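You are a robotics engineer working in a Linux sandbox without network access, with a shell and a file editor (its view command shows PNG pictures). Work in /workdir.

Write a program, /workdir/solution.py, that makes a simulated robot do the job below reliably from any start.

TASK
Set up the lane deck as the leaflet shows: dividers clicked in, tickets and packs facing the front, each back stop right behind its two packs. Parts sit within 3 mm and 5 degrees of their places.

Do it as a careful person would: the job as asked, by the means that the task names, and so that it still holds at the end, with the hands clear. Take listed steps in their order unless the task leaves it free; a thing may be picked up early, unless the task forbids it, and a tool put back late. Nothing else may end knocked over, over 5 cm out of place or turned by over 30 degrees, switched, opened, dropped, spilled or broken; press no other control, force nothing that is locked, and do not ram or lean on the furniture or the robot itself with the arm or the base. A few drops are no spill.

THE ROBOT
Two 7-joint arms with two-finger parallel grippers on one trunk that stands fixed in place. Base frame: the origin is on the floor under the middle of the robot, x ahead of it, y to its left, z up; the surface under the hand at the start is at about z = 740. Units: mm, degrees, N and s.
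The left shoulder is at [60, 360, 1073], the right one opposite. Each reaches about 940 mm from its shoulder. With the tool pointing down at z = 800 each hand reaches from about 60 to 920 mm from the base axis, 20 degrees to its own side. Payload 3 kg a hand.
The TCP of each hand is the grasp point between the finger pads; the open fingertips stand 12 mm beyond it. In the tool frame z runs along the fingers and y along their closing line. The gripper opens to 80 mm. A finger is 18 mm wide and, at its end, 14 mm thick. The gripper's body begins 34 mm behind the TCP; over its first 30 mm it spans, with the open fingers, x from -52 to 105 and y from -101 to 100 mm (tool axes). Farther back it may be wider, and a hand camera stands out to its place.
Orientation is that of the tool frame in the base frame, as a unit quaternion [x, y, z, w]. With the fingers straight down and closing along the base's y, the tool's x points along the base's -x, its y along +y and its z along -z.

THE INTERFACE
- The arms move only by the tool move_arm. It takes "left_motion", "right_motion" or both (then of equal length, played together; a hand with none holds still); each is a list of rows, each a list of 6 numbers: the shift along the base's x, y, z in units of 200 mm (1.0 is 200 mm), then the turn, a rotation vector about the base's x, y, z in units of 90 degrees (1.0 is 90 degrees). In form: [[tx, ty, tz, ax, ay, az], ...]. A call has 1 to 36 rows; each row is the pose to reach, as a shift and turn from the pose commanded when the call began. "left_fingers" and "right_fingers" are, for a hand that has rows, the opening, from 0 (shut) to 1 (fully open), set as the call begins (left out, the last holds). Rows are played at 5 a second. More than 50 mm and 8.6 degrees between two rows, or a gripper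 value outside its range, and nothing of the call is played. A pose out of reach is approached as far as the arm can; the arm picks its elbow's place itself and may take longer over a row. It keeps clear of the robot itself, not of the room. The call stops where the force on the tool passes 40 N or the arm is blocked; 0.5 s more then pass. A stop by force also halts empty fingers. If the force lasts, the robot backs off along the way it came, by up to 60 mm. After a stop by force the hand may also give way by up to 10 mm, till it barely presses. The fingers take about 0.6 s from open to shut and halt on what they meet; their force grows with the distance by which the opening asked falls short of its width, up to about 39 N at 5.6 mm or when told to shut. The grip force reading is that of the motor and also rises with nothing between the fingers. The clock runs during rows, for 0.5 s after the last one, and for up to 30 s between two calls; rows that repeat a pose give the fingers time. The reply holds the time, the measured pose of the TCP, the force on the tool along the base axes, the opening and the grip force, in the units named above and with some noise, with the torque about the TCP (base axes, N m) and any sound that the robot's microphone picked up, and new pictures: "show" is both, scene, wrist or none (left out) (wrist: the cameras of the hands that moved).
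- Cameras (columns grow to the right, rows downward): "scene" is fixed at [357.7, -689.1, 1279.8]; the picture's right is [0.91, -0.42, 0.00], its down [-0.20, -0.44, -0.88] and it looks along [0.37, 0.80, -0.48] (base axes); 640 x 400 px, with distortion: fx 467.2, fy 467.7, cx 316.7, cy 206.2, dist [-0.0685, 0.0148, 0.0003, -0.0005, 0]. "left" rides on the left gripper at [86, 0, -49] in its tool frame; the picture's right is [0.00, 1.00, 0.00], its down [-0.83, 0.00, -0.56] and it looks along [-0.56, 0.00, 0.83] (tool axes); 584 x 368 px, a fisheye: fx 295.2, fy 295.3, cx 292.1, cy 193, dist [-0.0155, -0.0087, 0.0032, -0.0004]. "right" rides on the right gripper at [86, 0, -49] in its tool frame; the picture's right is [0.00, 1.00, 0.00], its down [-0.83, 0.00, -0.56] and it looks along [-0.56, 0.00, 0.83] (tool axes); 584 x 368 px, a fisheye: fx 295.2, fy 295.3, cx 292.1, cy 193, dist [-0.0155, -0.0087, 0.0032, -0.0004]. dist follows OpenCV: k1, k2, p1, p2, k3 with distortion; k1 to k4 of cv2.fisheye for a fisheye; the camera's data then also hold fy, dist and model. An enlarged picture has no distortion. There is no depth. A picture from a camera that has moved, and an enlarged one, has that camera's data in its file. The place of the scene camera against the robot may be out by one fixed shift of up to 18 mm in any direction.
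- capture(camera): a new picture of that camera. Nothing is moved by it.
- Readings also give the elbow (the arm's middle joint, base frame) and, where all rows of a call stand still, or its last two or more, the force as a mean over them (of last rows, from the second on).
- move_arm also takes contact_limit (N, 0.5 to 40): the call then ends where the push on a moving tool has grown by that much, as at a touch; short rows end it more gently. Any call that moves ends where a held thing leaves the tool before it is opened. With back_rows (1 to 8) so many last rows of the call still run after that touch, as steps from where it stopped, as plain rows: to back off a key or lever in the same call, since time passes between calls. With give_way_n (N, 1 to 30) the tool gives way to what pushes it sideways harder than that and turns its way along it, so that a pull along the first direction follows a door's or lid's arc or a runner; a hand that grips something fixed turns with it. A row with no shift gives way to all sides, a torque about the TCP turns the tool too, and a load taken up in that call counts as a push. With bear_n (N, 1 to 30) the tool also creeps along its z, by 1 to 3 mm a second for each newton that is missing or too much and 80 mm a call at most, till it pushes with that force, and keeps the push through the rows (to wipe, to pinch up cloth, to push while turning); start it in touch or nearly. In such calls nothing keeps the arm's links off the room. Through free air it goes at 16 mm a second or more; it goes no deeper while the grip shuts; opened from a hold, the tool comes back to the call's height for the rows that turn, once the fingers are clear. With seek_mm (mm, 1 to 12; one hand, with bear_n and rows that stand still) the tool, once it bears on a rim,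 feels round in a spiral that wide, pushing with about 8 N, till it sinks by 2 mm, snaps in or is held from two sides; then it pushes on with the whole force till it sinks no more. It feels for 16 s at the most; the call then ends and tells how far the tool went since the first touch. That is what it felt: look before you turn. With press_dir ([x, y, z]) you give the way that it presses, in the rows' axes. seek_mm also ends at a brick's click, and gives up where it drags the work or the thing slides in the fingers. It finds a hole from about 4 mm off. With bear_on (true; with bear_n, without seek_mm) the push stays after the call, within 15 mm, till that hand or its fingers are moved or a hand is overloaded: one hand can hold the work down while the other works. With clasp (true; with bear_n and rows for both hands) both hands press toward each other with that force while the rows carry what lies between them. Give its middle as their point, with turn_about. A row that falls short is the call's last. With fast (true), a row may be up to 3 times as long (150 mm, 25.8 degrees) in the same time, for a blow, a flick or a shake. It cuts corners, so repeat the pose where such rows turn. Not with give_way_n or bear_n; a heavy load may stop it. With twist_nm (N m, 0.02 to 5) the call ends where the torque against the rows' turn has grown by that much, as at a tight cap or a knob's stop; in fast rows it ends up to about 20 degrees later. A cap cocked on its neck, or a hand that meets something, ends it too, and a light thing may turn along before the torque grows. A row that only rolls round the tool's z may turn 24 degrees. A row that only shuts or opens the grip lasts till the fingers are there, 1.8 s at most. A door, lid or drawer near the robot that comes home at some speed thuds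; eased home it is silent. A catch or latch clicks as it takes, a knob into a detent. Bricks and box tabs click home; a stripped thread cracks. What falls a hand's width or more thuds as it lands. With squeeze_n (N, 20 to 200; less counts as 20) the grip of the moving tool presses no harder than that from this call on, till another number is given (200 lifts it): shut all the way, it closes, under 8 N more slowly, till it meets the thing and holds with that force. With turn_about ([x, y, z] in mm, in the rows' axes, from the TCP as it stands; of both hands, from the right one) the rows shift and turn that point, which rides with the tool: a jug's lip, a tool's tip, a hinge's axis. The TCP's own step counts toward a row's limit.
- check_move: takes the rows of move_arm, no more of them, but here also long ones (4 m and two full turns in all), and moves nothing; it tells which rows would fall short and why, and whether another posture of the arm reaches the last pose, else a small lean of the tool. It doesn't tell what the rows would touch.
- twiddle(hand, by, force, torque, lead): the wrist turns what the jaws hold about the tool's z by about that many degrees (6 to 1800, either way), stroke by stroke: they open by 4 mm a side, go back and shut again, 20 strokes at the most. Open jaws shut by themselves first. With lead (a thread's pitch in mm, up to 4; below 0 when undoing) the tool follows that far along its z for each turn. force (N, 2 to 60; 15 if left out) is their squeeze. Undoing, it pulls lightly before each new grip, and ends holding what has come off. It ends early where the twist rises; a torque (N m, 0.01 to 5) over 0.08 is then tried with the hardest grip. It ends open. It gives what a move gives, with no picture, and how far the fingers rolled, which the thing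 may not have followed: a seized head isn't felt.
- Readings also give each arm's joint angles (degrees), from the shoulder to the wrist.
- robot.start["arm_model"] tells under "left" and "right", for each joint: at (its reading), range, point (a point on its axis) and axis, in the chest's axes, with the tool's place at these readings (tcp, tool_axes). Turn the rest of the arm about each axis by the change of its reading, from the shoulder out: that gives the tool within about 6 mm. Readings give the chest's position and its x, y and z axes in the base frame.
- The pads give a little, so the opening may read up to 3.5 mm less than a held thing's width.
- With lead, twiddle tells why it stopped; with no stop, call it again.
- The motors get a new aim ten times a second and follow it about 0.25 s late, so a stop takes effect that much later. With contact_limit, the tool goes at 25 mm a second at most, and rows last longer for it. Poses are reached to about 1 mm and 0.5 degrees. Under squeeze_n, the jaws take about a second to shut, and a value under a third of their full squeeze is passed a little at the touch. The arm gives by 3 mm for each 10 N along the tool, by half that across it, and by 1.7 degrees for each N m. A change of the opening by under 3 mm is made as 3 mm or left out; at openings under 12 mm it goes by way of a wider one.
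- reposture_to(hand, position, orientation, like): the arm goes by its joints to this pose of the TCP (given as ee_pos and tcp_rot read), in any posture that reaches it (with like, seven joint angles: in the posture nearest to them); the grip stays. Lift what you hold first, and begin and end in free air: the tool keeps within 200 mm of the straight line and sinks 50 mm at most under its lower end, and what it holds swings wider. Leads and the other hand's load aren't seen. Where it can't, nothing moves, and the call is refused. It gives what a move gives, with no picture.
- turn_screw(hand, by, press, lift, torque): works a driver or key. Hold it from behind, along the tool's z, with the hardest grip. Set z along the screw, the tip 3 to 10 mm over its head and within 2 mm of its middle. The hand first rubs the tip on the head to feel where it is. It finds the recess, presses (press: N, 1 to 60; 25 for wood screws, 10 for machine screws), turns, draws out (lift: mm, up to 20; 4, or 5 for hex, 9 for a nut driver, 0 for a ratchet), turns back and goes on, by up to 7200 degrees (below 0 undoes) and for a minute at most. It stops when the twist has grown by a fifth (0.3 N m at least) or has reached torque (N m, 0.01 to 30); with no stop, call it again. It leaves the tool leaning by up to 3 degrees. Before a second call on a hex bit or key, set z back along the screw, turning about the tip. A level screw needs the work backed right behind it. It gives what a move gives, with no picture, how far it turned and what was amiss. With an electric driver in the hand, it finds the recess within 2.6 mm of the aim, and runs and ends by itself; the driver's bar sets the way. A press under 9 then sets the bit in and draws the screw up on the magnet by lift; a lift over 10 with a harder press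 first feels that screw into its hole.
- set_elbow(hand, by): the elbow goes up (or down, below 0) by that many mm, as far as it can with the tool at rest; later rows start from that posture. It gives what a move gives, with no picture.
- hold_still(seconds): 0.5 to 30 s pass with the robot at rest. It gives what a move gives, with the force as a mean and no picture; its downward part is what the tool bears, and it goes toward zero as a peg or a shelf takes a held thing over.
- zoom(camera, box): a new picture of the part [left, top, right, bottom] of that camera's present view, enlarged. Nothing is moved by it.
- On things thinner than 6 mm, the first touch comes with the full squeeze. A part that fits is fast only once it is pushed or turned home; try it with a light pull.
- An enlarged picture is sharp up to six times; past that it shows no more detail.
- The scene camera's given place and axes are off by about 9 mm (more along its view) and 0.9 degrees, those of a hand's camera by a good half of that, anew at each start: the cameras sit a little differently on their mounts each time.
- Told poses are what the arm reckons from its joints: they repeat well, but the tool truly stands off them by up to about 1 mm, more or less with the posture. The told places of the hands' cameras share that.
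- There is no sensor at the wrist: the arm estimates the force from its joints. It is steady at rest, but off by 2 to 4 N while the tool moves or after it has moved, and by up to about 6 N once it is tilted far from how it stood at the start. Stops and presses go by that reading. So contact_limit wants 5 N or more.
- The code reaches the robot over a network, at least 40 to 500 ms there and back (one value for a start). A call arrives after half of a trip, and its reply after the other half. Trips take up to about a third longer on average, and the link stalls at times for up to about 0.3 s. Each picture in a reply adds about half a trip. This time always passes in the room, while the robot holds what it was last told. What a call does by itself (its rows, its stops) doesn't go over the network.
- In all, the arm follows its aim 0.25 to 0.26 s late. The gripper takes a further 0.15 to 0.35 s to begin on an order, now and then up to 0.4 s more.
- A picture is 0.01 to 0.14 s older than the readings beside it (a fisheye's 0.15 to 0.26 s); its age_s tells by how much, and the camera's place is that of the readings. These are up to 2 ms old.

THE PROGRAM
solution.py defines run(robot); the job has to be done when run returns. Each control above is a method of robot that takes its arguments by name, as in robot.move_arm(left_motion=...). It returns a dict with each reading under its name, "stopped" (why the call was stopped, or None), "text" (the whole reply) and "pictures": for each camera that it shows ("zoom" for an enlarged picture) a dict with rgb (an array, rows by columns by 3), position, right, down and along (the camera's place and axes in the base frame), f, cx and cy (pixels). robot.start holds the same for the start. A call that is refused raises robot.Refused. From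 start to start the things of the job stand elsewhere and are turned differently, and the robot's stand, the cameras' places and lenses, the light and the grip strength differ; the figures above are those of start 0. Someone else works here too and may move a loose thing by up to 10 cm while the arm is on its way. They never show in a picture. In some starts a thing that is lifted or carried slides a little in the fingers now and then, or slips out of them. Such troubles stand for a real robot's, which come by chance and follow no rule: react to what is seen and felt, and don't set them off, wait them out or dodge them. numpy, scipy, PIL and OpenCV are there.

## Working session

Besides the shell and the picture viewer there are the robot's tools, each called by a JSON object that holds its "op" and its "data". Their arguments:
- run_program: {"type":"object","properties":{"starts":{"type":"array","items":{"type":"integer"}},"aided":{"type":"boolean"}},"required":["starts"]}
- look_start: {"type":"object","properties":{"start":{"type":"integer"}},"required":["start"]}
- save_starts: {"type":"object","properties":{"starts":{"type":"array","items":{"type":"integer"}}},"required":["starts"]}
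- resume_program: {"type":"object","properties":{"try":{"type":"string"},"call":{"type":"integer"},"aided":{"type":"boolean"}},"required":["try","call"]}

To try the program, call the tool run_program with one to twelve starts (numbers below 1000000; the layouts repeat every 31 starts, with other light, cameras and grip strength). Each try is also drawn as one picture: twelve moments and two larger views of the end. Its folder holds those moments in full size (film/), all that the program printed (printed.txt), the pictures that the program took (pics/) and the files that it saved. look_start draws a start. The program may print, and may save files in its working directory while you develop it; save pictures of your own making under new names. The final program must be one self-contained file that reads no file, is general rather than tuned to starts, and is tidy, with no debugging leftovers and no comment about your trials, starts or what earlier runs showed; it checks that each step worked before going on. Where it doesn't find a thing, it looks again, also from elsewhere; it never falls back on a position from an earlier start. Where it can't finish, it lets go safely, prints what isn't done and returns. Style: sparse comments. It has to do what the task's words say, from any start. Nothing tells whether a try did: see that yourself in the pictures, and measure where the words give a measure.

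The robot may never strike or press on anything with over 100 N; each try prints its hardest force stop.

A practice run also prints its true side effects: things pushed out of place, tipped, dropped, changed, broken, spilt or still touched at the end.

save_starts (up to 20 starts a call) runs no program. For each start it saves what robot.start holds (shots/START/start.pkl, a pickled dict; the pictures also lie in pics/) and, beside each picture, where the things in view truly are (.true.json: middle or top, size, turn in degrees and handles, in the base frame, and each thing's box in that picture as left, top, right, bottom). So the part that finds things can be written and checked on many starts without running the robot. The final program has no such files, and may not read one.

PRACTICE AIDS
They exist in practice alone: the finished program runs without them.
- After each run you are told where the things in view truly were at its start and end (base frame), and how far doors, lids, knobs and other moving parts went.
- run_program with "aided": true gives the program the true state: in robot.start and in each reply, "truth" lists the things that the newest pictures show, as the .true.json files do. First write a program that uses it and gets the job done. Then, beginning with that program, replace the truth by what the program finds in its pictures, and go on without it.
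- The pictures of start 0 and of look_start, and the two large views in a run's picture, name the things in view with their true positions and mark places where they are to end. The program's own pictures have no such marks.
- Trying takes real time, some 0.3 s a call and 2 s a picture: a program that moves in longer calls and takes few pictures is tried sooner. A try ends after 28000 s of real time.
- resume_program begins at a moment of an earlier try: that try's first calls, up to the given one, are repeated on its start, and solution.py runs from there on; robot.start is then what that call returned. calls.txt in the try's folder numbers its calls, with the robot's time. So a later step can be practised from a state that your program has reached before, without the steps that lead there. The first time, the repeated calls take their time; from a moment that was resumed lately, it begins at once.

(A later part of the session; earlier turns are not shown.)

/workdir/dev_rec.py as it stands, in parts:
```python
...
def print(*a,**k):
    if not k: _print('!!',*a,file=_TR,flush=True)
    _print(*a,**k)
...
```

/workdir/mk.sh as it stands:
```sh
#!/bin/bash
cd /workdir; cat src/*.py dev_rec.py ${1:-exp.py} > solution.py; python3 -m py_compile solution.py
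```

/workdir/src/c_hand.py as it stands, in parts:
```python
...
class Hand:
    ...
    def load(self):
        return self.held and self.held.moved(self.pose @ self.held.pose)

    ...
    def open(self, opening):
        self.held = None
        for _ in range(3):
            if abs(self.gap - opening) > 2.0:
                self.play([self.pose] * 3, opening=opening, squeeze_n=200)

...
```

```bash
cd /workdir && sed -n 1,380p src/f_job.py
```

```text
# ---------------------------------------------------------------- the job

# Yaw, slant and distance of the left hand's views; the right hand's are mirrored.
DECK_VIEWS = ((-90, 34, 290), (-135, 40, 300), (45, 34, 290), (0, 50, 260), (0, 15, 300))
ROUND_VIEWS = ((0, 18, 400), (-45, 42, 420), (-95, 36, 400))
CLOSE_VIEWS = ((40, 35, 300), (-15, 12, 300), (-20, 45, 300), (-80, 40, 300), (-140, 30, 300))
FRONT_VIEWS = ((-40, 42, 290),)
IN_HAND = (6.0, 0.35, 6.0, 0.35, 8.0, 0.25)
SETTLED = (2.0, 2.0, 1.5, 2.0, 2.0, 2.0)
HIGH, LOW = 68.0, 9.0
ROOM, VIEW_SLACK, PUSH_ROOM, LANE_PLAY = 20.0, 70.0, 23.0, 2.3


class Job:
    def __init__(self, robot):
        self.hands = left, right = Hand(robot, "left"), Hand(robot, "right")
        left.other, right.other = right, left
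        self.robot, self.bench = robot, Bench(self.hands)
        self.shunned, self.tries, self.drawn = Counter(), Counter(), np.zeros(3)
        self.lost, self.unsure = [], set()

    # ---- getting about

    def route(self, hand, goal, opening):
        """Waypoints to a goal that keep clear of everything known, or None."""
        bench, other = self.bench, hand.other
        solids, arm = bench.solids() + KEEP_OUT + [TABLE], other.arm + [other.load.bulk] if other.held else other.arm

        def leeway(T):
            posture = hand.posture(T)
            return np.array([bench.room(T, opening, solids, hand.held, ROOM),
                             bench.room(T, opening, arm, hand.held, ROOM + 15.0) - 15.0,
                             clearance(posture.forearm, arm + [bench.leaflet.solid], ROOM),
                             min(posture.margin, 0.0) + ROOM])

        def free(start, end, least=ROOM):
            poses = hand.path(start, end, 24.0)
            return all(np.all(leeway(T) > least - 1.5) for T in poses[::4] + poses)

        def exits(T, least):
            ways = [0 * Z] + [length * unit(way) for length in (40, 90, 150, 230) for way in (
                Z, -T[:3, 2], Z - X, -X, hand.sign * Y, hand.sign * Y + Z, hand.sign * Y - X)]
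            clear = (shift(*way) @ T for way in ways if leeway(shift(*way) @ T).min() > ROOM - 1.5)
            return [U for U in clear if free(T, U, least)]

        start = hand.pose
        first, last = leeway(start) - [0, 3, 6, 8], leeway(goal) - [0, 3, 6, 8]
        if last[0] < 0.5 or last[1:3].min() < (-15.0 if other.held else 5.0):
            return None
        if min(first[0], last[0]) >= ROOM and free(start, goal):
            return [goal]
        routes = [[a, b, goal] for a, b in product(exits(start, first), exits(goal, last))]
        routes.sort(key=lambda route: sum(np.linalg.norm((b - a)[:3, 3]) for a, b in zip([start] + route, route)))
        for a, b, _ in routes[:150] + routes[150::5]:
            if free(a, b):
                return [T for T, end in ((a, start), (b, goal)) if apart(T, end)[0] > 1.0] + [goal]
        return None

    def travel(self, hand, goal, opening=None, slack=5.0):
        if max(apart(hand.pose, goal)) < 0.8 and (opening is None or abs(opening - hand.gap) < 2.0):
            return
        if hand.wound:
            hand.unwind()
        width = max(hand.gap, opening or 0.0)
        route = self.route(hand, goal, width)
        if not route and not hand.other.held and goal is not hand.home:
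            self.retire(hand.other)
            route = self.route(hand, goal, width)
        if not route:
            raise Trouble(f"the {hand.side} hand finds no free way")
        hand.move(*route, step=28.0 if hand.held else 42.0, opening=opening)
        if hand.reply["stopped"]:
            raise Trouble(f"the {hand.side} hand met something on its way", hand.pose[:3, 3])
        if max(apart(hand.pose, goal)) > slack:
            near = hand.pose[:3, 3] if np.linalg.norm(hand.force) > 8.0 else None
            if near is None and not hand.other.held and goal is not hand.home:
                self.retire(hand.other)
            hand.unwind()
            raise Trouble(f"the {hand.side} hand did not get there", near)
        hand.lift_elbow()

    def retire(self, hand):
        if apart(hand.pose, hand.home)[0] > 20.0:
            self.travel(hand, hand.home)

    def nearer(self, point):
        """The empty hand that is nearer to a point."""
        return min(self.hands, key=lambda hand: (bool(hand.held), np.linalg.norm(hand.shoulder - point)))

    def face(self, hand, thing, busy=(), sides=(-1, 1)):
        """Takes a camera to where it sees a side of a thing well (-1: its front).

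        busy: the other hand's tool poses to come.
        """
        busy = [solid for T in busy for solid in ((gripper(round(hand.other.gap)), T), hand.other.posture(T).forearm)]
        screens = self.bench.screens(thing) + busy
        solids = self.bench.solids() + KEEP_OUT + [TABLE]
        points = carry(thing.pose, thing.kind.shape.point[::3])
        stations = product((240, 310, 370, 460), range(0, 360, 15), (25, 45, 60))
        rated = []
        for T in [hand.pose] + [hand.viewpoint(thing.middle, *station) for station in stations]:
            camera = T @ hand.mount
            sight = carry(inv(camera), thing.middle)
            aside = hand.sign * (T[1, 3] - thing.middle[1]) > 90.0 or not busy
            if aside and unit(sight)[2] > 0.95 and hand.posture(T).margin > 18.0:
                square = min(np.multiply(sides, unit(camera[:3, 3] - thing.middle) @ thing.pose[:3, 1]).max(), 0.7)
                shown = 1.0 - hidden(camera[:3, 3], points, screens).mean()
                cost = max(sight[2], 4 * sight[2] - 1140) / 1500 + np.dot(apart(hand.pose, T), (1 / 4000, 1 / 1500))
                rated.append((shown * (0.4 + square) - cost, T))
        for _, T in sorted(rated, key=lambda entry: -entry[0]):
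            if self.bench.room(T, 80, solids) > 25.0 and self.bench.room(T, 80, busy, enough=50.0) > 45.0 \
                    and clearance(hand.posture(T).forearm, busy) > 25.0 and (not busy or self.route(hand, T, 80)):
                return self.travel(hand, T, 80, VIEW_SLACK)
        return self.retire(hand)

    # ---- looking

    def tour(self, hand, target, stations, points=None):
        views = []
        for yaw, slant, distance in stations:
            T = hand.viewpoint(target, distance, yaw * hand.sign, slant)
            if not hand.held and hand.strain(T) < 3.0 and self.bench.room(T, 80, self.bench.solids() + KEEP_OUT) > 20.0:
                self.travel(hand, T, 80, VIEW_SLACK)
                views.append(hand.look(points))
        return views

    def begin(self, attempt):
        """Finds the deck and the leaflet, and works out how the cameras sit on their mounts."""
        bench, views = self.bench, []
        for hand in self.hands:
            if attempt == 0:
                views.append(View(self.robot.start["pictures"][hand.side], hand, [hand.solid]))
            else:
                self.retire(hand.other)
                views += self.tour(hand, (640, 150 * (attempt % 3) * hand.sign, 760), ROUND_VIEWS[:2])
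        bench.find_leaflet(views)
        level = shift(640, 0, TABLE_Z + DECK_HEIGHT)
        deck, match = max((spot([view], level, RIMS, (180, 260), range(-21, 22, 3), rises=(-12, 0, 12))
                           for view in views), key=lambda entry: entry[1], default=(level, 0.0))
        if match < 0.4:
            raise Trouble("the deck is not to be seen")
        bench.deck, views = at_height(deck, level[2, 3]), []
        for hand in self.hands:
            self.retire(hand.other)
            views += self.tour(hand, bench.deck[:3, 3], DECK_VIEWS,
                               carry(bench.deck, box((-95, 85), (-155, 155), (0,))))
        bench.deck = calibrate(views, bench.deck)
        self.survey()

    def survey(self, leaning=False):
        views = []
        for hand in self.hands:
            self.retire(hand.other)
            views += self.tour(hand, (690, self.bench.deck[1, 3] + 260 * hand.sign, 760), ROUND_VIEWS)
        self.bench.track_deck(views, spans=(0, 20, 120))
        if not self.bench.things:
            self.bench.find_leaflet(views)
        self.bench.take_stock(views, (360, -600), (1010, 620), leaning)

    def search(self, point):
        """Looks round a point from all sides, and over the whole bench if anything is still missing."""
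        hand, point = self.nearer(point), np.r_[point[:2], TABLE_Z + 30]
        self.retire(hand.other)
        views = self.tour(hand, point, CLOSE_VIEWS)
        if len(views) > 1:
            if np.linalg.norm(point - self.bench.deck[:3, 3]) < 260.0:
                self.bench.track_deck(views, spans=(0, 20, 120))
            self.bench.take_stock(views, point[:2] - 190, point[:2] + 190, leaning=True, border=32.0)
        if any(self.bench.missing(sample) for sample in SORTS):
            self.survey(leaning=True)

    def lose(self, thing):
        """Gives up a thing that does not show, unless searches keep finding it at this very spot."""
        if sum(np.linalg.norm(thing.middle - point) < 5.0 for point in self.lost) < 2:
            self.lost.append(thing.middle)
            self.bench.things.remove(thing)
            raise Trouble(f"the {thing} is not where it was", thing.middle)

    def examine(self, thing):
        """Makes sure of where a loose thing is and which way round; gives the view of it."""
        hand = self.nearer(thing.middle)
        self.face(hand, thing)
        view = hand.look(thing.corners(20))
        if not self.bench.confirm(thing, [view], NEAR, (6, 4, 2), SLIDES, fit_any_way):
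            self.lose(thing)
        return view

    def inspect(self, hand, views, turned=False):
        """Measures how a thing sits in the hand."""
        screens = self.bench.screens()
        slips = [shift(x) for x in SLIDES[:5]] + [turn(y=angle) for angle in (-15, 15, -30, 30, -45, 45, -60, 60)]
        guesses = [hand.held.moved(hand.pose @ slip @ hand.held.clamped().pose) for slip in slips + [shift(z=10)]]
        load, support = best_fit(fit_any_way if turned else fit, guesses, views, IN_HAND, (9, 6, 3, 1.5),
                                 screens, hand.pose)
        if support < 0.35:
            raise Trouble(f"the {load} does not show well in the hand")
        # A pack's outline is too rough to tell of a slight turn.
        if load.kind is PACK and apart(load.pose, guesses[0].pose)[1] < 3.5:
            level = guesses[0].moved(shift(*load.middle - guesses[0].middle) @ guesses[0].pose)
            load.pose = fit(level, views, (*IN_HAND[:3], 0.35, 0.35, 0.25), (3, 1.5), screens, hand.pose)[0].pose
        hand.held = load.moved(inv(hand.pose) @ load.pose)

    # ---- planning

    def landing(self, place):
        """Where a thing is let go; a rear pack is set down farther back, to leave room for a finger."""
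        rear = place in STEPS[3]
        return place.moved(self.bench.deck @ shift(x=PUSH_ROOM * rear) @ place.pose)

    def place_cost(self, hand, grip, place):
        return min(self.bench.put_cost(hand, way, grip) for way in self.landing(place).ways())

    def onward(self, hand, grip, place):
        """The penalty for what follows a grip, and the other hand's grip if the thing has to change hands."""
        cost = self.place_cost(hand, grip, place)
        if cost < np.inf:
            return cost, None
        if stands(place.kind, grip):
            return 10.0, None
        best = (40.0, None)
        for taking in GRIPS[place.kind]:
            cost = 12.0 + taking.cost + self.shunned[hand.other, taking]
            if cost < best[0] and taking.width < 30.0:
                cost += min(self.place_cost(hand.other, taking, place), 8.0 if stands(place.kind, taking) else 16.0)
                room = room_between(grip, taking) if cost < best[0] else 0.0
                if room > 3.0:
                    cost += (10.0 - room) / 2.0 + meeting(hand, grip, taking)[0]
                    best = min(best, (cost, taking), key=lambda entry: entry[0])
        return best

    def plan(self, thing, place=None):
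        """The cheapest way to take a thing, for a place if one is given: penalty, hand and grip."""
        options = []
        for grip in GRIPS[thing.kind]:
            if (thing.pose @ grip.pose)[2, 2] < -0.65:
                T, taken = self.bench.reach_for(thing, grip)
                taken.cost += 3.0 * min(self.shunned[thing.kind, grip.width], 5)
                options += [(hand.strain(T) + taken.cost + self.shunned[hand, grip], hand, grip, T, taken)
                            for hand in self.hands]
        best, tries = (np.inf, None, None), 0
        for least, hand, grip, T, taken in sorted(options, key=lambda entry: entry[0]):
            if least >= best[0] or tries > 24:
                break
            cost = self.bench.pick_cost(hand, thing, T, taken)[0] + self.shunned[hand, grip]
            if cost < best[0]:
                cost, tries = cost + (self.onward(hand, taken, place)[0] if place else 0.0), tries + 1
                best = min(best, (cost, hand, grip), key=lambda entry: entry[0])
        return best

    # ---- handling

    def take(self, hand, thing, grip):
        if not (hand.shut(20 if thing.kind is PACK else 200) and hand.grips(grip.width)):
            hand.open(grip.openings[1])
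            return False
        hand.held, hand.width = thing.moved(inv(grip.pose)), grip.width
        return True

    def grasp(self, hand, thing, grip, side_view):
        bench = self.bench
        self.shunned[hand, grip] += 2
        T, taken = bench.reach_for(thing, grip)
        self.travel(hand, T @ shift(z=-BACK_OFF), bench.pick_cost(hand, thing, T, taken)[1])
        view, supposed = hand.look(), thing.pose

        def unmoved(witness):
            before = witness.pose
            return bench.confirm(witness, [view], NEAR, (5, 3, 2), SLIDES) and apart(before, witness.pose)[0] < 5.0

        # A plate seen edge on is hard to make out; the rack that it stands in is not.
        if thing in bench.racked() and unmoved(bench.rack) or unmoved(thing):
            bench.confirm(thing, [view, side_view], NEAR, (4, 2))
        elif thing.pose is supposed:
            self.lose(thing)
        T, taken = bench.reach_for(thing, grip)
        if hand.creep(T @ shift(z=-BACK_OFF + 15), T) > 3.5 or not self.take(hand, thing, taken):
            self.shunned[thing.kind, grip.width] += 1
            hand.move(T @ shift(z=-BACK_OFF), step=12.0)
            raise Trouble(f"the {hand.side} hand missed the {thing}", thing.middle)
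        bench.things.remove(thing)

    def pick(self, thing, place):
        view = self.examine(thing)
        _, hand, grip = self.plan(thing, place)
        if hand and self.shunned[thing.kind, grip.width] % 3 == 2 and not thing.upright:
            self.shunned[thing.kind, grip.width] += 1
            hand = None
        if not hand:
            self.tries[place] += 2
            thing.checked = False
            self.drag(thing)
            raise Trouble(f"the {thing} first had to be drawn clear", thing.middle)
        self.grasp(hand, thing, grip, view)
        hand.move(shift(z=15) @ hand.pose, step=5.0)
        hand.move(shift(z=30) @ hand.pose, step=12.0)
        return hand

    def touches(self, thing):
        """Tool poses that set the shut fingertips on a thing, on its middle if there is room: penalty, hand, pose."""
        around, found = self.bench.surroundings(thing)[1], []
        for x, z in ((0, 0), (0, 14), (0, -14), (18, 0), (-18, 0)):
            point = carry(thing.pose, thing.kind.shape.middle + [x, 0, z])
            for pitch, yaw in product((0, 20, -20), range(0, 360, 20)) if len(found) < 8 else ():
                T = shift(*point) @ tool((0, 0, 0), yaw, pitch) @ shift(z=-TIP)
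                while clearance((gripper(0), T), [thing.solid], 1.0) < -0.75:
                    T = shift(z=1.5) @ T
                if min(self.bench.room(shift(z=z) @ T, 0, around) for z in (0, 30, BACK_OFF)) > 3.0:
                    found += [(hand.strain(T, shift(z=BACK_OFF) @ T) + abs(pitch) / 11 + np.hypot(x, z) / 7, hand, T)
                              for hand in self.hands]
        return sorted(found, key=lambda entry: entry[0])

    def drag_plan(self, thing):
        """How to draw a thing to where it can be gripped: a hand, its pose on the thing's top, and the shift."""
        bench, touches = self.bench, self.touches(thing)
        around, start = bench.surroundings(thing)[1], thing.pose
        downhill = start[:3, 1] * start[2, 1]
        options = []
        for way, supported in list(bench.slides(thing)):
            for cost, hand, T in touches:
                if cost + hand.strain(shift(*way) @ T) < 10.0 \
                        and min(bench.room(shift(*way * share) @ T, 0, around) for share in (1.0, 0.7, 0.35)) > 3.0:
                    thing.pose = shift(*way) @ start
                    cost += min(self.plan(thing)[0], 60.0) + np.linalg.norm(way) / 40.0 if supported else 40.0
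                    thing.pose = start
                    cost += 10.0 * self.shunned[tuple(way.round())] - 30.0 * unit(way) @ downhill
                    options.append((cost, hand, T, way))
                    break
        return min(options, key=lambda entry: entry[0], default=None)

    def drag(self, thing):
        """Presses the shut fingertips on a thing and draws it along."""
        slotted = thing.upright and thing.kind is not PACK and lowest(thing.bulk) > TABLE_Z + 3.0
        plan = not slotted and self.drag_plan(thing)
        if not plan:
            raise Trouble(f"no hand can get at the {thing}", thing.middle)
        _, hand, T, way = plan
        self.shunned[tuple(way.round())] += 1
        self.travel(hand, shift(z=BACK_OFF) @ T, 0)
        if hand.creep(shift(z=20) @ T, shift(z=-5) @ T, limit=6.0) < 12.0:
            start = shift(z=-2) @ hand.pose
            hand.move(start, shift(*way) @ start, step=5.0)
            thing.pose = shift(*way) @ thing.pose
        hand.move(shift(z=BACK_OFF) @ hand.pose, step=12.0)

    def rack_way(self):
        """How to slide the rack: nearer while parts in it are out of reach, and back once none is."""
        bench, parts = self.bench, self.bench.racked()
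        hand = self.nearer(bench.rack.middle)
        solids = [(DECK, bench.deck), bench.leaflet.solid]
        solids += [thing.bulk for thing in bench.things if thing not in parts]

        def spare(way):
            return min(max(hand.spare(shift(*way) @ part.pose @ grip.pose)
                           for grip in GRIPS[part.kind] if grip.cost < 1.5) for part in parts)

        def free(way):
            return all(clearance((RACK.shape, shift(*way * share) @ bench.rack.pose), solids) > 6.0
                       for share in (0.5, 1))

        if np.linalg.norm(self.drawn) > 12.0:
            shares = (1.0, 0.8, 0.6) if len(parts) == 1 else (1.0,)
            return next((way for way in np.outer(shares, -self.drawn) if spare(way) > 14.0 and free(way)), None)
        if spare(np.zeros(3)) > 14.0:
            return None
        toward = heading(hand.shoulder - bench.rack.middle)
        ways = [carry(turn(z=toward + angle), (length, 0, 0))
                for length in range(20, 121, 10) for angle in (0, -25, 25, -50, 50)]
        return max(filter(free, ways), key=lambda way: min(spare(way), 25.0), default=None)

    def slide_rack(self, way):
        """Slides the rack over the table, holding it by the nearest part that stands in it."""
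        bench, hand = self.bench, self.nearer(self.bench.rack.middle)
        thing = min(bench.racked(), key=lambda part: np.linalg.norm(part.middle - hand.shoulder))
        view = self.examine(thing)
        cost, grip = min(((bench.pick_cost(hand, thing, thing.pose @ grip.pose, grip)[0]
                           + hand.strain(shift(*way) @ thing.pose @ grip.pose), grip)
                          for grip in GRIPS[thing.kind] if grip.cost < 3.0), key=lambda entry: entry[0])
        if cost == np.inf:
```

```bash
cd /workdir && sed -n 381,760p src/f_job.py; cat dev_rec.py
```

```text
            raise Trouble("the rack is out of reach", thing.middle)
        self.grasp(hand, thing, grip, view)
        start = hand.pose
        hand.creep(shift(*way) @ start, limit=10.0)
        way = (hand.pose - start)[:3, 3] * [1, 1, 0]
        bench.move_rack(shift(*way) @ bench.rack.pose)
        self.drawn = self.drawn + way
        self.let_go(hand)
        bench.track_rack([hand.look()])

    def let_go(self, hand):
        """Opens and backs off; a plate in a slot is kept upright between the fingers as they leave it."""
        thing, start = hand.load, hand.pose
        self.bench.things.append(thing)
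        if thing.kind in (FENCE, STOP) and thing.upright and hand.width < 10.0:
            hand.held = None
            hand.play([start] * 5, opening=hand.width + 3.2, squeeze_n=200)
            hand.move(start @ shift(z=-25), step=5.0)
        else:
            hand.open(hand.grip.release)
            hand.move(start @ shift(z=-25), step=12.0)
        hand.move(start @ shift(z=-BACK_OFF), step=12.0)
        return thing

    def hand_over(self, giver, taking):
        """Gives the hand that holds the thing afterwards: the giver's, if the grip turns out not to allow this."""
        taker, giving = giver.other, giver.grip
        solids = self.bench.solids() + KEEP_OUT + [TABLE]
        self.shunned[taker, taking] += 1
        for rise in range(0, 170, 20):
            pose = shift(z=rise) @ meeting(giver, giving, taking)[1]
            if min(self.bench.room(pose @ giving.pose, 80, solids, giver.held),
                   self.bench.room(pose @ taking.pose, 80, solids)) > 25.0:
                break
        self.travel(giver, pose @ giving.pose)
        self.travel(taker, pose @ taking.pose @ shift(z=-100), taking.openings[1])
        self.inspect(giver, [giver.look(), taker.look()], turned=True)
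        if max(apart(giver.grip.pose, giving.pose)) > 15.0 or room_between(giver.grip, taking) < 1.0:
            return giver
        T = giver.load.pose @ taking.pose
        if taker.creep(T @ shift(z=-65), T) > 3.0 or not self.take(taker, giver.held, taking):
            taker.move(T @ shift(z=-100), step=15.0)
            raise Trouble(f"the {taker.side} hand missed the {giver.held}")
        giver.open(giving.release + 6)
        giver.move(giver.pose @ shift(z=-100), step=15.0)
        return taker

    def put_down(self, hand, place=None):
        """Sets what a hand holds on a free part of the table, upright if the grip allows."""
        bench, grip, load = self.bench, hand.grip, hand.load
        turns = [turn(x=sign * roll) for roll in (0, 180, *load.kind.rests) for sign in (1, -1)]
        turns += [turn(y=90), turn(y=-90)]
        rest = turns[0] if stands(load.kind, grip) else min(turns, key=lambda T: (T @ grip.pose)[2, 2])
        sites = [load.moved(shift(x, y) @ turn(z=yaw) @ rest).lowered(TABLE_Z)
                 for x, y, yaw in product(range(440, 700, 40), range(-360, 361, 40), range(0, 360, 45))]
        sites.sort(key=lambda site: np.linalg.norm(site.middle - load.middle) / 200
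                   + hand.strain(site.pose @ grip.pose))
        best, tries = (np.inf, None), 0
        for site in sites:
            T = site.pose @ grip.pose
            if hand.strain(T) < 2.0 and clearance(site.bulk, bench.solids(), 50.0) > 45.0 \
                    and bench.room(T, grip.release + 10, bench.solids()) > 10.0:
                cost, tries = self.plan(site, place)[0] if place else 0.0, tries + 1
                best = min(best, (min(cost, 99.0), site), key=lambda entry: entry[0])
                if cost < 5.0 or tries > 15:
                    break
        if not best[1]:
            raise Trouble(f"there is no room to put the {load} down")
        T = best[1].pose @ grip.pose
        self.travel(hand, shift(z=45) @ T)
        hand.creep(shift(z=-4) @ T, limit=6.0)
        thing = self.let_go(hand)
        thing.pose = best[1].pose

    def gauge(self, hand, turned=False):
        """Measures the deck and the held thing together, with both hands' cameras."""
        load = hand.load
        below = load.moved(at_height(load.pose, self.bench.deck[2, 3]))
        views = [hand.look(), hand.other.look(np.vstack([load.corners(12), below.corners(35)]))]
        self.bench.track_deck(views, [load.solid])
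        self.inspect(hand, views, turned)

    def aim(self, hand, place, height):
        """The tool pose that holds a thing so high above the deck's floor, over its place."""
        way = min(self.landing(place).ways(), key=lambda way: self.bench.put_cost(hand, way, hand.grip))
        return at_height(way.pose, self.bench.deck[2, 3] + height) @ hand.grip.pose

    def height(self, hand):
        return hand.load.pose[2, 3] - self.bench.deck[2, 3]

    def insert(self, hand, place):
        """Brings the held thing to its place; gives False if its grip turns out not to allow that."""
        aim, hand.snapped = partial(self.aim, hand, place), False
        for looks_left in (3, 2, 1, 0):
            self.travel(hand, aim(HIGH))
            settled = hand.held.sure or not looks_left
            if settled:
                self.face(hand.other, hand.held.moved(aim(LOW + 15) @ hand.held.pose),
                          [aim(z) for z in (place.pose[2, 3], LOW, HIGH)])
            else:
                self.face(hand.other, hand.load, [hand.pose], sides=(-1,))
            self.gauge(hand, turned=True)
            if self.place_cost(hand, hand.grip, place) == np.inf:
                return False
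            if settled and apart(hand.pose, aim(HIGH))[1] < 90.0:
                break
        self.travel(hand, aim(HIGH))
        if (self.into_lane if place.kind is PACK else self.into_slot)(hand, place):
            return True
        hand.move(shift(z=HIGH - self.height(hand)) @ hand.pose, step=10.0)
        raise Trouble(f"the {place} does not go into its place", self.bench.target(place).middle)

    def into_lane(self, hand, place):
        """Lowers a pack between its dividers; where it lands on one, it tries again a little to the side."""
        above = DIVIDER.height - 4.0
        for side in (0.0, -2.0, 2.0, -3.5, 3.5):
            aside = shift(*side * self.bench.deck[:3, 1])
            hand.creep(*(aside @ self.aim(hand, place, z) for z in (above, -2.0)), limit=6.0)
            if self.height(hand) < 4.0:
                return True
            hand.move(shift(z=above - self.height(hand)) @ hand.pose, step=5.0)
            self.gauge(hand)
            if max(apart(hand.pose, self.aim(hand, place, above))) > 20.0:
                break
        return False

    def into_slot(self, hand, place):
        """Lines a plate up just above its slot and lowers it; where it lands on the rim, it feels for the slot."""
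        aim, seat = partial(self.aim, hand, place), place.pose[2, 3]
        if hand.creep(aim(HIGH - 10), aim(LOW)) > 3.0:
            return False
        for spiral in (3, 3, 5):
            for _ in range(3):
                self.gauge(hand)
                distance, angle = apart(hand.pose, aim(LOW))
                if distance > 25.0 or angle > 20.0:
                    return False
                hand.move(aim(LOW), step=5.0)
                if distance < 1.5 and angle < 1.0:
                    break
            hand.creep(aim(LOW - 3), aim(seat - 1.0))
            if self.height(hand) > seat + 3.0:
                hand.play([hand.pose] * 2, bear_n=8, seek_mm=spiral, press_dir=[0, 0, -1])
            if self.height(hand) < seat + 5.5:
                return True
            hand.move(shift(z=LOW - self.height(hand)) @ hand.pose, step=5.0)
        return False

    def click(self, hand):
        """Pushes straight down, harder and harder, until a catch is heard to take; then eases off."""
        sunk = 0.0
        while not hand.snapped and np.linalg.norm(hand.force) < 36.0 and sunk < 28.0:
            step = 3.0 if hand.force[2] < 12.0 else 2.0 if hand.force[2] < 24.0 else 1.2
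            if hand.play([shift(z=-step) @ hand.pose] * 2):
                return
            sunk += step
        if sunk > 3.0:
            hand.play([shift(z=sunk - 3.0) @ hand.pose] * 2)

    def deliver(self, hand, place):
        for _ in range(6):
            cost, taking = self.onward(hand, hand.grip, place)
            if taking:
                hand = self.hand_over(hand, taking)
            elif cost >= 10.0 or self.bench.blocked(self.landing(place)):
                break
            elif self.insert(hand, place):
                if place.kind is DIVIDER:
                    self.click(hand)
                thing = self.let_go(hand)
                thing.clicked = place.kind is DIVIDER and hand.snapped
                return self.check(hand, thing, place)
        self.put_down(hand, place)

    def check(self, hand, thing, place):
        """Looks at a thing that was just handled, and notes if it sits in its place."""
        bench = self.bench
        views = [hand.look(), hand.other.look(thing.corners(35))]
        bench.track_deck(views)
        if not bench.confirm(thing, views, SETTLED, (4, 2.5, 1.5), (0,), fit if thing.sure else fit_any_way):
            self.lose(thing)
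        self.tries[place] += 1
        thing.checked = True
        self.accept(thing, place)

    def review(self, thing, place):
        """Takes a close look at a thing that was found about in its place."""
        hand = self.nearer(thing.middle)
        T = hand.viewpoint(thing.middle, 250, -40 * hand.sign, 35)
        self.travel(hand, T, 80, VIEW_SLACK)
        self.face(hand.other, thing, [T], sides=(-1, 1) if thing.sure else (-1,))
        self.check(hand, thing, place)

    def audit(self):
        """Looks over the whole deck; what no longer sits in its place will get a close look."""
        bench, views = self.bench, []
        for hand in self.hands:
            self.retire(hand.other)
            views += self.tour(hand, carry(bench.deck, (-35, 0, 25)), FRONT_VIEWS,
                               carry(bench.deck, box((-80, 65), (-140, 140), (0, 70))))
        bench.track_deck(views)
        for thing in bench.things:
            if thing.place and not thing.clicked:
                seen = bench.match(thing, views, SETTLED, (5, 3, 1.5))
                if not seen or np.abs(bench.offset(seen, thing.place)[0]).max() > 3.2:
                    self.tries[thing.place] += 2
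                    thing.place, thing.checked = None, False

    def accept(self, thing, place):
        """Notes a thing as seated if it is; one that has been corrected twice is given the whole tolerance.

        A plate that is down at its depth can only be in its slot, which then gives its place.
        """
        bench = self.bench
        (x, y, z), angle = bench.offset(thing, place)
        if thing.kind is PACK:
            if abs(z) < 3.5 and thing.pose[2, 2] > np.cos(np.radians(4.0)):
                thing.pose = at_height(thing.stood().pose, bench.deck[2, 3])
                miss = np.hypot(x, min(abs(y), LANE_PLAY))
                close = miss < 2.9 if self.tries[place] > 2 else miss < 2.6 and x < 1.6
                thing.place = place if close and abs(y) < 5.0 and angle < 4.0 else None
        elif np.hypot(x, y) < 4.5 and abs(z) < 2.5 + thing.clicked and angle < 4.0 + (self.tries[place] > 2):
            if thing.clicked or thing.kind is not DIVIDER:
                thing.place, thing.pose = place, bench.target(place).pose

    def poke(self, thing, place, poses, opening):
        """Brings the better placed hand, empty, above the first of its choice of tool poses."""
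        bench = self.bench
        solids = bench.solids(thing) + KEEP_OUT
        options = [(hand.strain(T, shift(z=BACK_OFF) @ T) + apart(hand.pose, T)[0] / 200, hand, T)
                   for hand, T in product(self.hands, poses) if bench.room(T, opening, solids) > 0.5]
        cost, hand, T = min(options, key=lambda entry: entry[0], default=(np.inf, None, None))
        if cost == np.inf:
            self.tries[place] += 2
            thing.checked = False
            raise Trouble(f"no hand can get at the {thing}", thing.middle)
        self.travel(hand, shift(z=BACK_OFF) @ T, opening)
        self.face(hand.other, thing, [T, hand.pose])
        return hand, T

    def press(self, thing, place):
        """Clicks in a divider that stands in its groove."""
        top = self.bench.target(place).pose @ shift(z=DIVIDER.height + TIP)
        hand, T = self.poke(thing, place, [top @ tool((0, 0, 0), yaw) for yaw in (90, -90)], 0)
        hand.snapped = False
        hand.creep(shift(z=20) @ T, shift(z=-2) @ T)
        if hand.pose[2, 3] - T[2, 3] < 6.0:
            self.click(hand)
        # One that takes the hardest push twice without a sound had clicked already.
        thing.clicked = hand.snapped or self.tries[place] > 1 and hand.pose[2, 3] - T[2, 3] < 3.0
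        hand.move(shift(z=BACK_OFF) @ T, step=15.0)
        self.check(hand, thing, place)

    def push(self, thing, place):
        """Pushes a pack forward to its place with the sides of the fingers."""
        bench = self.bench
        end = place.pose[:3, 3] + [PACK.bulk.corners[:, 1].max() + 9.0, 0.0, 26.0]
        touch = end + bench.offset(thing, place)[0] * [1.0, 0.7, 0.0]
        hand, T = self.poke(thing, place, [bench.deck @ tool(touch + 7.0 * X, 0.0)], 22)
        if hand.creep(shift(z=35) @ T, T) < 3.0:
            hand.creep(bench.deck @ tool(touch, 0.0), bench.deck @ tool(end, 0.0), limit=9.0)
            thing.pose = bench.deck @ shift(*(carry(inv(bench.deck), hand.pose[:3, 3]) - end) * X) @ place.pose
        back = shift(*5.0 * bench.deck[:3, 0]) @ hand.pose
        hand.move(back, at_height(back, T[2, 3] + BACK_OFF), step=12.0)
        self.check(hand, thing, place)

    # ---- the whole

    def advance(self, places):
        """Does one more thing towards filling the open places of a step."""
        bench = self.bench
        for hand in self.hands:
            if hand.held:
                fitting = [place for place in places if place.sort == hand.held.sort]
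                self.shunned[hand] += 1
                return self.deliver(hand, fitting[0]) if fitting and self.shunned[hand] % 3 else self.put_down(hand)
        for thing in bench.things:
            homes = [place for place in PLACES if place.sort == thing.sort]
            if bench.astray(thing, map(self.landing, places)) and not set(homes) & set(places) \
                    and min(np.linalg.norm(bench.offset(thing, home)[0]) for home in homes) > 10.0:
                return self.put_down(self.pick(thing, None))
        for place in places:
            for thing in bench.stock(place):
                (x, y, z), angle = bench.offset(thing, place)
                if thing.place or angle > 15.0:
                    continue
                if self.tries[place] > 9 and np.linalg.norm((x, y, z)) < 8.0:
                    thing.place = place
                    return self.unsure.add(place)
                if abs(y) > 5.0 or abs(z) > 4.0 or not -5.0 < x < (50.0 if place.kind is PACK else 5.0):
                    continue
                if place.kind is DIVIDER and abs(x) < 3.0 and angle < 4.0:
                    return self.press(thing, place)
                if not thing.checked:
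                    return self.review(thing, place)
                if place.kind is PACK and x > 0.0:
                    return self.push(thing, place)
        if any(thing.kind is places[0].kind for thing in bench.racked()):
            way = self.rack_way()
            if way is not None:
                return self.slide_rack(way)
        thing, place = self.choose(places)
        return self.deliver(self.pick(thing, place), place)

    def choose(self, places):
        """The easiest thing to place next.

        Strays on the deck go first, then lying things; stops are taken from the far end of the rack.
        """
        options = []
        for number, place in enumerate(places[:1] if places[0].kind in (DIVIDER, STOP) else places):
            for thing in self.bench.stock(place):
                if not thing.place:
                    urge = 200.0 * self.bench.astray(thing, [self.landing(place)]) + 25.0 * (not thing.upright) \
                        + 0.1 * thing.middle[0] * (thing.kind is STOP)
                    options.append((min(self.plan(thing, place)[0], 99.0) + 0.5 * number - urge, thing, place))
        if not options:
            raise Trouble(f"the {places[0]} is not to be found", self.bench.deck[:3, 3])
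        return min(options, key=lambda entry: entry[0])[1:]

    def open_places(self, step):
        return [place for place in step if not self.bench.seated(place)]

    def work(self):
        """Goes through the steps; each counts as done only after a look over the whole deck."""
        doubt, setbacks, most, audited = None, 0, 0, 1
        while setbacks < 22:
            setbacks += 1
            try:
                if not self.bench.things:
                    self.begin(setbacks - 1)
                if doubt is not None:
                    point, doubt = doubt, None
                    self.search(point)
                done = list(takewhile(lambda step: not self.open_places(step), STEPS))
                if len(done) > audited:
                    audited = len(done)
                    self.audit()
                elif len(done) < len(STEPS):
                    self.advance(self.open_places(STEPS[len(done)]))
                else:
                    return
            except (Trouble, self.robot.Refused) as trouble:
                print(trouble)
                doubt = getattr(trouble, "near", None) if doubt is None else doubt
            seated = sum(map(self.bench.seated, PLACES))
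            if seated > most:
                most, setbacks, self.shunned = seated, 0, Counter()

    def finish(self):
        """Sets down what is still held and takes the hands clear; each hand gets a second chance."""
        for hand in self.hands * 2:
            try:
                if hand.held:
                    self.put_down(hand)
                self.retire(hand)
            except (Trouble, self.robot.Refused) as trouble:
                print(trouble)


def run(robot):
    job = Job(robot)
    try:
        job.work()
    finally:
        job.finish()
        left = [str(place) for place in PLACES if not job.bench.seated(place) or place in job.unsure]
        print("Not in place: " + ", ".join(left) if left else "The lane deck is set up.")


import pickle as _pk, time as _tm, traceback as _tb
np.set_printoptions(suppress=True, linewidth=190, precision=1)
REC=[]; STACK=[]; J=[None]; CALLS=[0]; STATES={}
_TR=open('trace.txt','w')
def _p(*a): print('  '*len(STACK)+' '.join(str(x) for x in a),file=_TR,flush=True)
_print=print
def print(*a,**k):
    if not k: _print('!!',*a,file=_TR,flush=True)
    _print(*a,**k)
def _ser(t): return (t.kind.name,t.colour,t.pose.copy(),PLACES.index(t.place) if t.place else None,t.clicked,t.odds) if t else None
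def _state():
    b=J[0].bench
    return dict(deck=None if b.deck is None else b.deck.copy(),rack=_ser(b.rack),leaflet=_ser(b.leaflet),things=[_ser(t) for t in b.things],held=[_ser(h.held) for h in J[0].hands],skew=[h.skew.copy() for h in J[0].hands],drawn=J[0].drawn)
_look=Hand.look
def _rlook(self,points=None):
    v=_look(self,points); v.n=len(REC)
    pic=dict(v.picture); pic['rgb']=cv2.imencode('.png',pic['rgb'])[1]
    REC.append(dict(tag='/'.join(STACK),side=self.side,pic=pic,poses=[(h.pose.copy(),h.gap) for h in (self,self.other)],state=_state(),truth=TRUTH[0]))
    return v
Hand.look=_rlook
def _fmt(x):
    if isinstance(x,Hand): return x.side
    if isinstance(x,Thing): return f'<{x} {x.middle} h{heading(x.pose[:,0]):.0f} u{x.pose[2,2]:.2f}>'
    if isinstance(x,Grip): return f'grip(w{x.width} at{x.pose[:3,3]} in{x.pose[:3,2]})'
    if isinstance(x,np.ndarray): return str(x if x.ndim==1 else x[:3,3])
    if isinstance(x,(list,tuple)) and x and isinstance(x[0],View): return 'views'+str([getattr(v,'n',-1) for v in x])
    if isinstance(x,View): return ''
    return str(x)[:40] if not isinstance(x,list) else ''
def _wrap(cls,name,show=True,after=None,before=None):
    f=getattr(cls,name)
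    def g(self,*a,**k):
        if show: _p(name,*map(_fmt,a),f't={max(h.reply["time_s"] for h in J[0].hands):.0f}')
        memo=before(self,*a,**k) if before else None
        STACK.append(name)
        try:
            r=f(self,*a,**k)
            if after: after(self,r,memo,*a,**k)
            return r
        finally: STACK.pop()
    setattr(cls,name,g)
TRUTH=[None]
def _terr(t,h=None):
    c=[x for x in TRUTH[0] or [] if t.kind.name.split()[-1] in x['name']]
    if not c: return ''
    x=min(c,key=lambda x:np.linalg.norm(x['centre']-t.middle))
    return f"ERR {t.middle-x['centre']} y{(heading(t.pose[:,0])-90*(t.kind is DIVIDER)-x['yaw']+90)%180-90:.1f} tilt{x['tilt']}"
def _d(A,B): T=inv(A)@B; return np.r_[T[:3,3],rotvec(T)]
_fit=fit; LAST=[0]
def fit(*a,**k):
    r=_fit(*a,**k); LAST[0]=r[1]; return r
_bf=best_fit; BF=[0]
def best_fit(*a,**k):
    r=_bf(*a,**k); BF[0]=r[1]; return r
_reg=register
def register(views,*a,**k):
    r=_reg(views,*a,**k); LAST.append(round(r[1],2)); return r
for n in 'begin pick slide_rack hand_over put_down insert press push search grasp audit review'.split(): _wrap(Job,n)
def _stock(s,r,m,*a,**k):
    for t in s.things:
        if not t.place: _p(_fmt(t))
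    _p('rack',_fmt(s.rack),'missing',[str(x) for x in SORTS if s.missing(x)],'seated',sum(bool(t.place) for t in s.things))
_wrap(Bench,'take_stock',after=_stock)
_wrap(Job,'survey'); _wrap(Job,'examine',False); _wrap(Job,'gauge',False)
_wrap(Job,'click',False,lambda s,r,m,h:_p('click',h.snapped))
_wrap(Job,'check',False,lambda s,r,m,h,t,p:_p('CHECK',t,*np.round(np.r_[s.bench.offset(t,p)],1),'seated' if t.place else 'NOT SEATED'))
_wrap(Job,'inspect',False,lambda s,r,m,h,v,*a,**k:_p('inspect',_fmt(v),_d(m,h.held.pose),round(BF[0],2),_terr(h.load,h)),lambda s,h,*a,**k:h.held.pose.copy())
_wrap(Bench,'confirm',False,lambda s,r,m,t,v,*a,**k:(not r or 'take_stock' not in STACK) and _p('confirm',t,_fmt(v),r,_d(m,t.pose),round(BF[0],2),_terr(t)),lambda s,t,*a,**k:t.pose.copy())
_wrap(Bench,'track_deck',False,lambda s,r,m,v,*a,**k:_p('deck',_d(m,s.deck)[[0,1,5]],LAST[-1],[round(float(np.linalg.norm(x.nudge[:3])),1) for x in v]),lambda s,*a,**k:s.deck.copy())
_wrap(Bench,'match',False,lambda s,r,m,t,v,*a,**k:STACK[-2:-1] in(['audit'],['slide_rack']) and _p('match',t,_fmt(v),round(BF[0],2),r and (np.round(np.r_[s.offset(r,t.place)],1) if t.place else _d(t.pose,r.pose))))
_play=Hand.play
def _rplay(self,poses,opening=None,**o):
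    try: return _play(self,poses,opening,**o)
    finally:
        r=self.reply
        if r['stopped'] or r.get('heard') or ('press' in STACK and 'click' in STACK) or (apart(self.pose,poses[-1])[0]>2.5 and 'click' not in STACK and 'let_go' not in STACK):
            _p('~',self.side,(r['stopped'] or '')[:70],r.get('heard',''),'short',round(apart(self.pose,poses[-1])[0],1),'F',r[self.side+'_contact_force'],'gap',self.gap,*[v[:110] for k,v in r.items() if 'out of reach' in k])
Hand.play=_rplay
_wrap(Hand,'unwind'); _wrap(Hand,'lift_elbow',False,lambda s,r,m:abs(m[2])>15 and (abs(m[2])>45 or abs(s.joints[2])>20) and _p('elbow',s.side,m[:3],s.joints[:3]),lambda s:s.joints)
_init=Job.__init__
class _Rob:
    def __init__(s,r): s._r=r
    def __getattr__(s,n):
        f=getattr(s._r,n)
        if n in('capture','zoom','move_arm'):
            def g(**k):
                r=f(**k)
                if r.get('truth') and n!='move_arm': TRUTH[0]=r['truth']
                return r
            return g
        return f
def _rinit(self,robot): _init(self,_Rob(robot)); J[0]=self
Job.__init__=_rinit
_run=run
def run(robot):
    t0=_tm.time()
    try: (globals().get('dev') or _run)(robot)
    except Exception: print(_tb.format_exc())
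    _pk.dump(REC,open('rec.pkl','wb'))
    print('real',round(_tm.time()-t0),'sim',max(h.reply['time_s'] for h in J[0].hands),'looks',len(REC))
```

```bash
cd /workdir && sed -i 's/if not _DROP\[.done.\]\[place\] and rng/if place and not _DROP["done"][place] and rng/' exp_drop.py && grep -n "if place and" exp_drop.py && cat > t50.py <<'E'
import pickle,numpy as np,cv2,os
for s in sorted(map(int,os.listdir('shots'))):
    if s<200: continue
    d=pickle.load(open(f'shots/{s}/start.pkl','rb'))
    out=[]
    for side in('left','right'):
        im=d['pictures'][side]['rgb'].astype(np.float32)
        g=cv2.GaussianBlur(im,(0,0),0.7).reshape(-1,3)
        g=g[(g.max(1)>25)&(g.max(1)<250)]
        c=np.median(g/g.mean(1,keepdims=True),axis=0)
        grey=im.mean(2)
        noise=np.median(np.abs(grey-cv2.medianBlur(grey,3)))*1.48
        sharp=np.percentile(np.abs(cv2.Laplacian(cv2.GaussianBlur(grey,(0,0),0.7),cv2.CV_32F)),99)/np.median(grey)
        out.append(f'sat {1-c.min()/c.max():.2f} c{c.round(2)} v{np.median(grey):.0f} n{noise:.1f} sh{sharp:.3f}')
    print(s,s%31,' | '.join(out))
E
python3 t50.py
```

```text
9:    if place and not _DROP["done"][place] and rng.random()<DROP_P[place.kind.name]:
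200 14 sat 0.08 c[0.96 1.   1.04] v132 n1.0 sh0.278 | sat 0.13 c[0.93 1.   1.07] v122 n1.5 sh0.353
201 15 sat 0.07 c[1.03 1.01 0.96] v121 n0.5 sh0.299 | sat 0.10 c[1.05 1.01 0.94] v100 n1.0 sh0.217
202 16 sat 0.02 c[1.01 1.   0.99] v103 n0.5 sh0.249 | sat 0.07 c[1.03 1.02 0.96] v116 n1.0 sh0.289
203 17 sat 0.05 c[0.97 1.02 1.02] v135 n0.5 sh0.165 | sat 0.05 c[0.97 1.02 1.01] v143 n0.5 sh0.153
204 18 sat 0.07 c[0.96 1.02 1.03] v138 n1.0 sh0.321 | sat 0.05 c[0.97 1.02 1.01] v151 n1.0 sh0.311
205 19 sat 0.10 c[0.95 1.   1.06] v162 n1.0 sh0.198 | sat 0.12 c[0.94 1.   1.06] v147 n1.0 sh0.289
206 20 sat 0.12 c[0.94 1.   1.06] v118 n1.0 sh0.388 | sat 0.11 c[0.94 1.   1.06] v132 n1.0 sh0.234
207 21 sat 0.07 c[0.96 1.01 1.03] v116 n1.0 sh0.156 | sat 0.09 c[0.95 1.01 1.04] v138 n0.5 sh0.229
208 22 sat 0.05 c[0.97 1.01 1.02] v129 n1.0 sh0.144 | sat 0.05 c[0.97 1.   1.02] v135 n0.5 sh0.250
209 23 sat 0.06 c[0.97 1.   1.03] v134 n1.0 sh0.264 | sat 0.10 c[0.94 1.01 1.05] v132 n1.0 sh0.264
210 24 sat 0.01 c[1.   0.99 1.  ] v132 n0.5 sh0.437 | sat 0.10 c[0.95 1.   1.06] v128 n1.5 sh0.265
211 25 sat 0.03 c[1.02 0.99 0.99] v137 n1.0 sh0.201 | sat 0.08 c[1.04 0.99 0.96] v142 n1.5 sh0.190
212 26 sat 0.11 c[0.94 1.   1.06] v151 n0.5 sh0.275 | sat 0.11 c[0.94 1.   1.06] v129 n0.5 sh0.211
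213 27 sat 0.02 c[1.01 1.   0.99] v120 n0.5 sh0.273 | sat 0.03 c[0.98 1.   1.02] v129 n1.0 sh0.317
214 28 sat 0.16 c[0.92 0.99 1.09] v134 n1.0 sh0.341 | sat 0.11 c[0.94 1.   1.06] v128 n0.5 sh0.232
215 29 sat 0.11 c[0.94 1.   1.05] v126 n1.0 sh0.298 | sat 0.02 c[1.01 1.   0.99] v105 n1.0 sh0.227
216 30 sat 0.03 c[0.99 1.01 1.  ] v141 n0.5 sh0.148 | sat 0.08 c[0.95 1.03 1.03] v119 n1.5 sh0.244
217 0 sat 0.04 c[1.   1.02 0.98] v104 n0.5 sh0.272 | sat 0.06 c[1.03 1.01 0.96] v127 n0.5 sh0.267
218 1 sat 0.08 c[0.96 0.99 1.05] v139 n1.0 sh0.245 | sat 0.11 c[0.94 0.99 1.06] v95 n0.5 sh0.310
219 2 sat 0.04 c[0.98 1.   1.02] v140 n0.5 sh0.187 | sat 0.02 c[0.99 1.   1.01] v135 n1.5 sh0.205
```

```bash
cd /workdir && ./mk.sh exp_drop.py && rm -rf /tmp/src_032 && cp -r src /tmp/src_032
```

```text
(no output)
```

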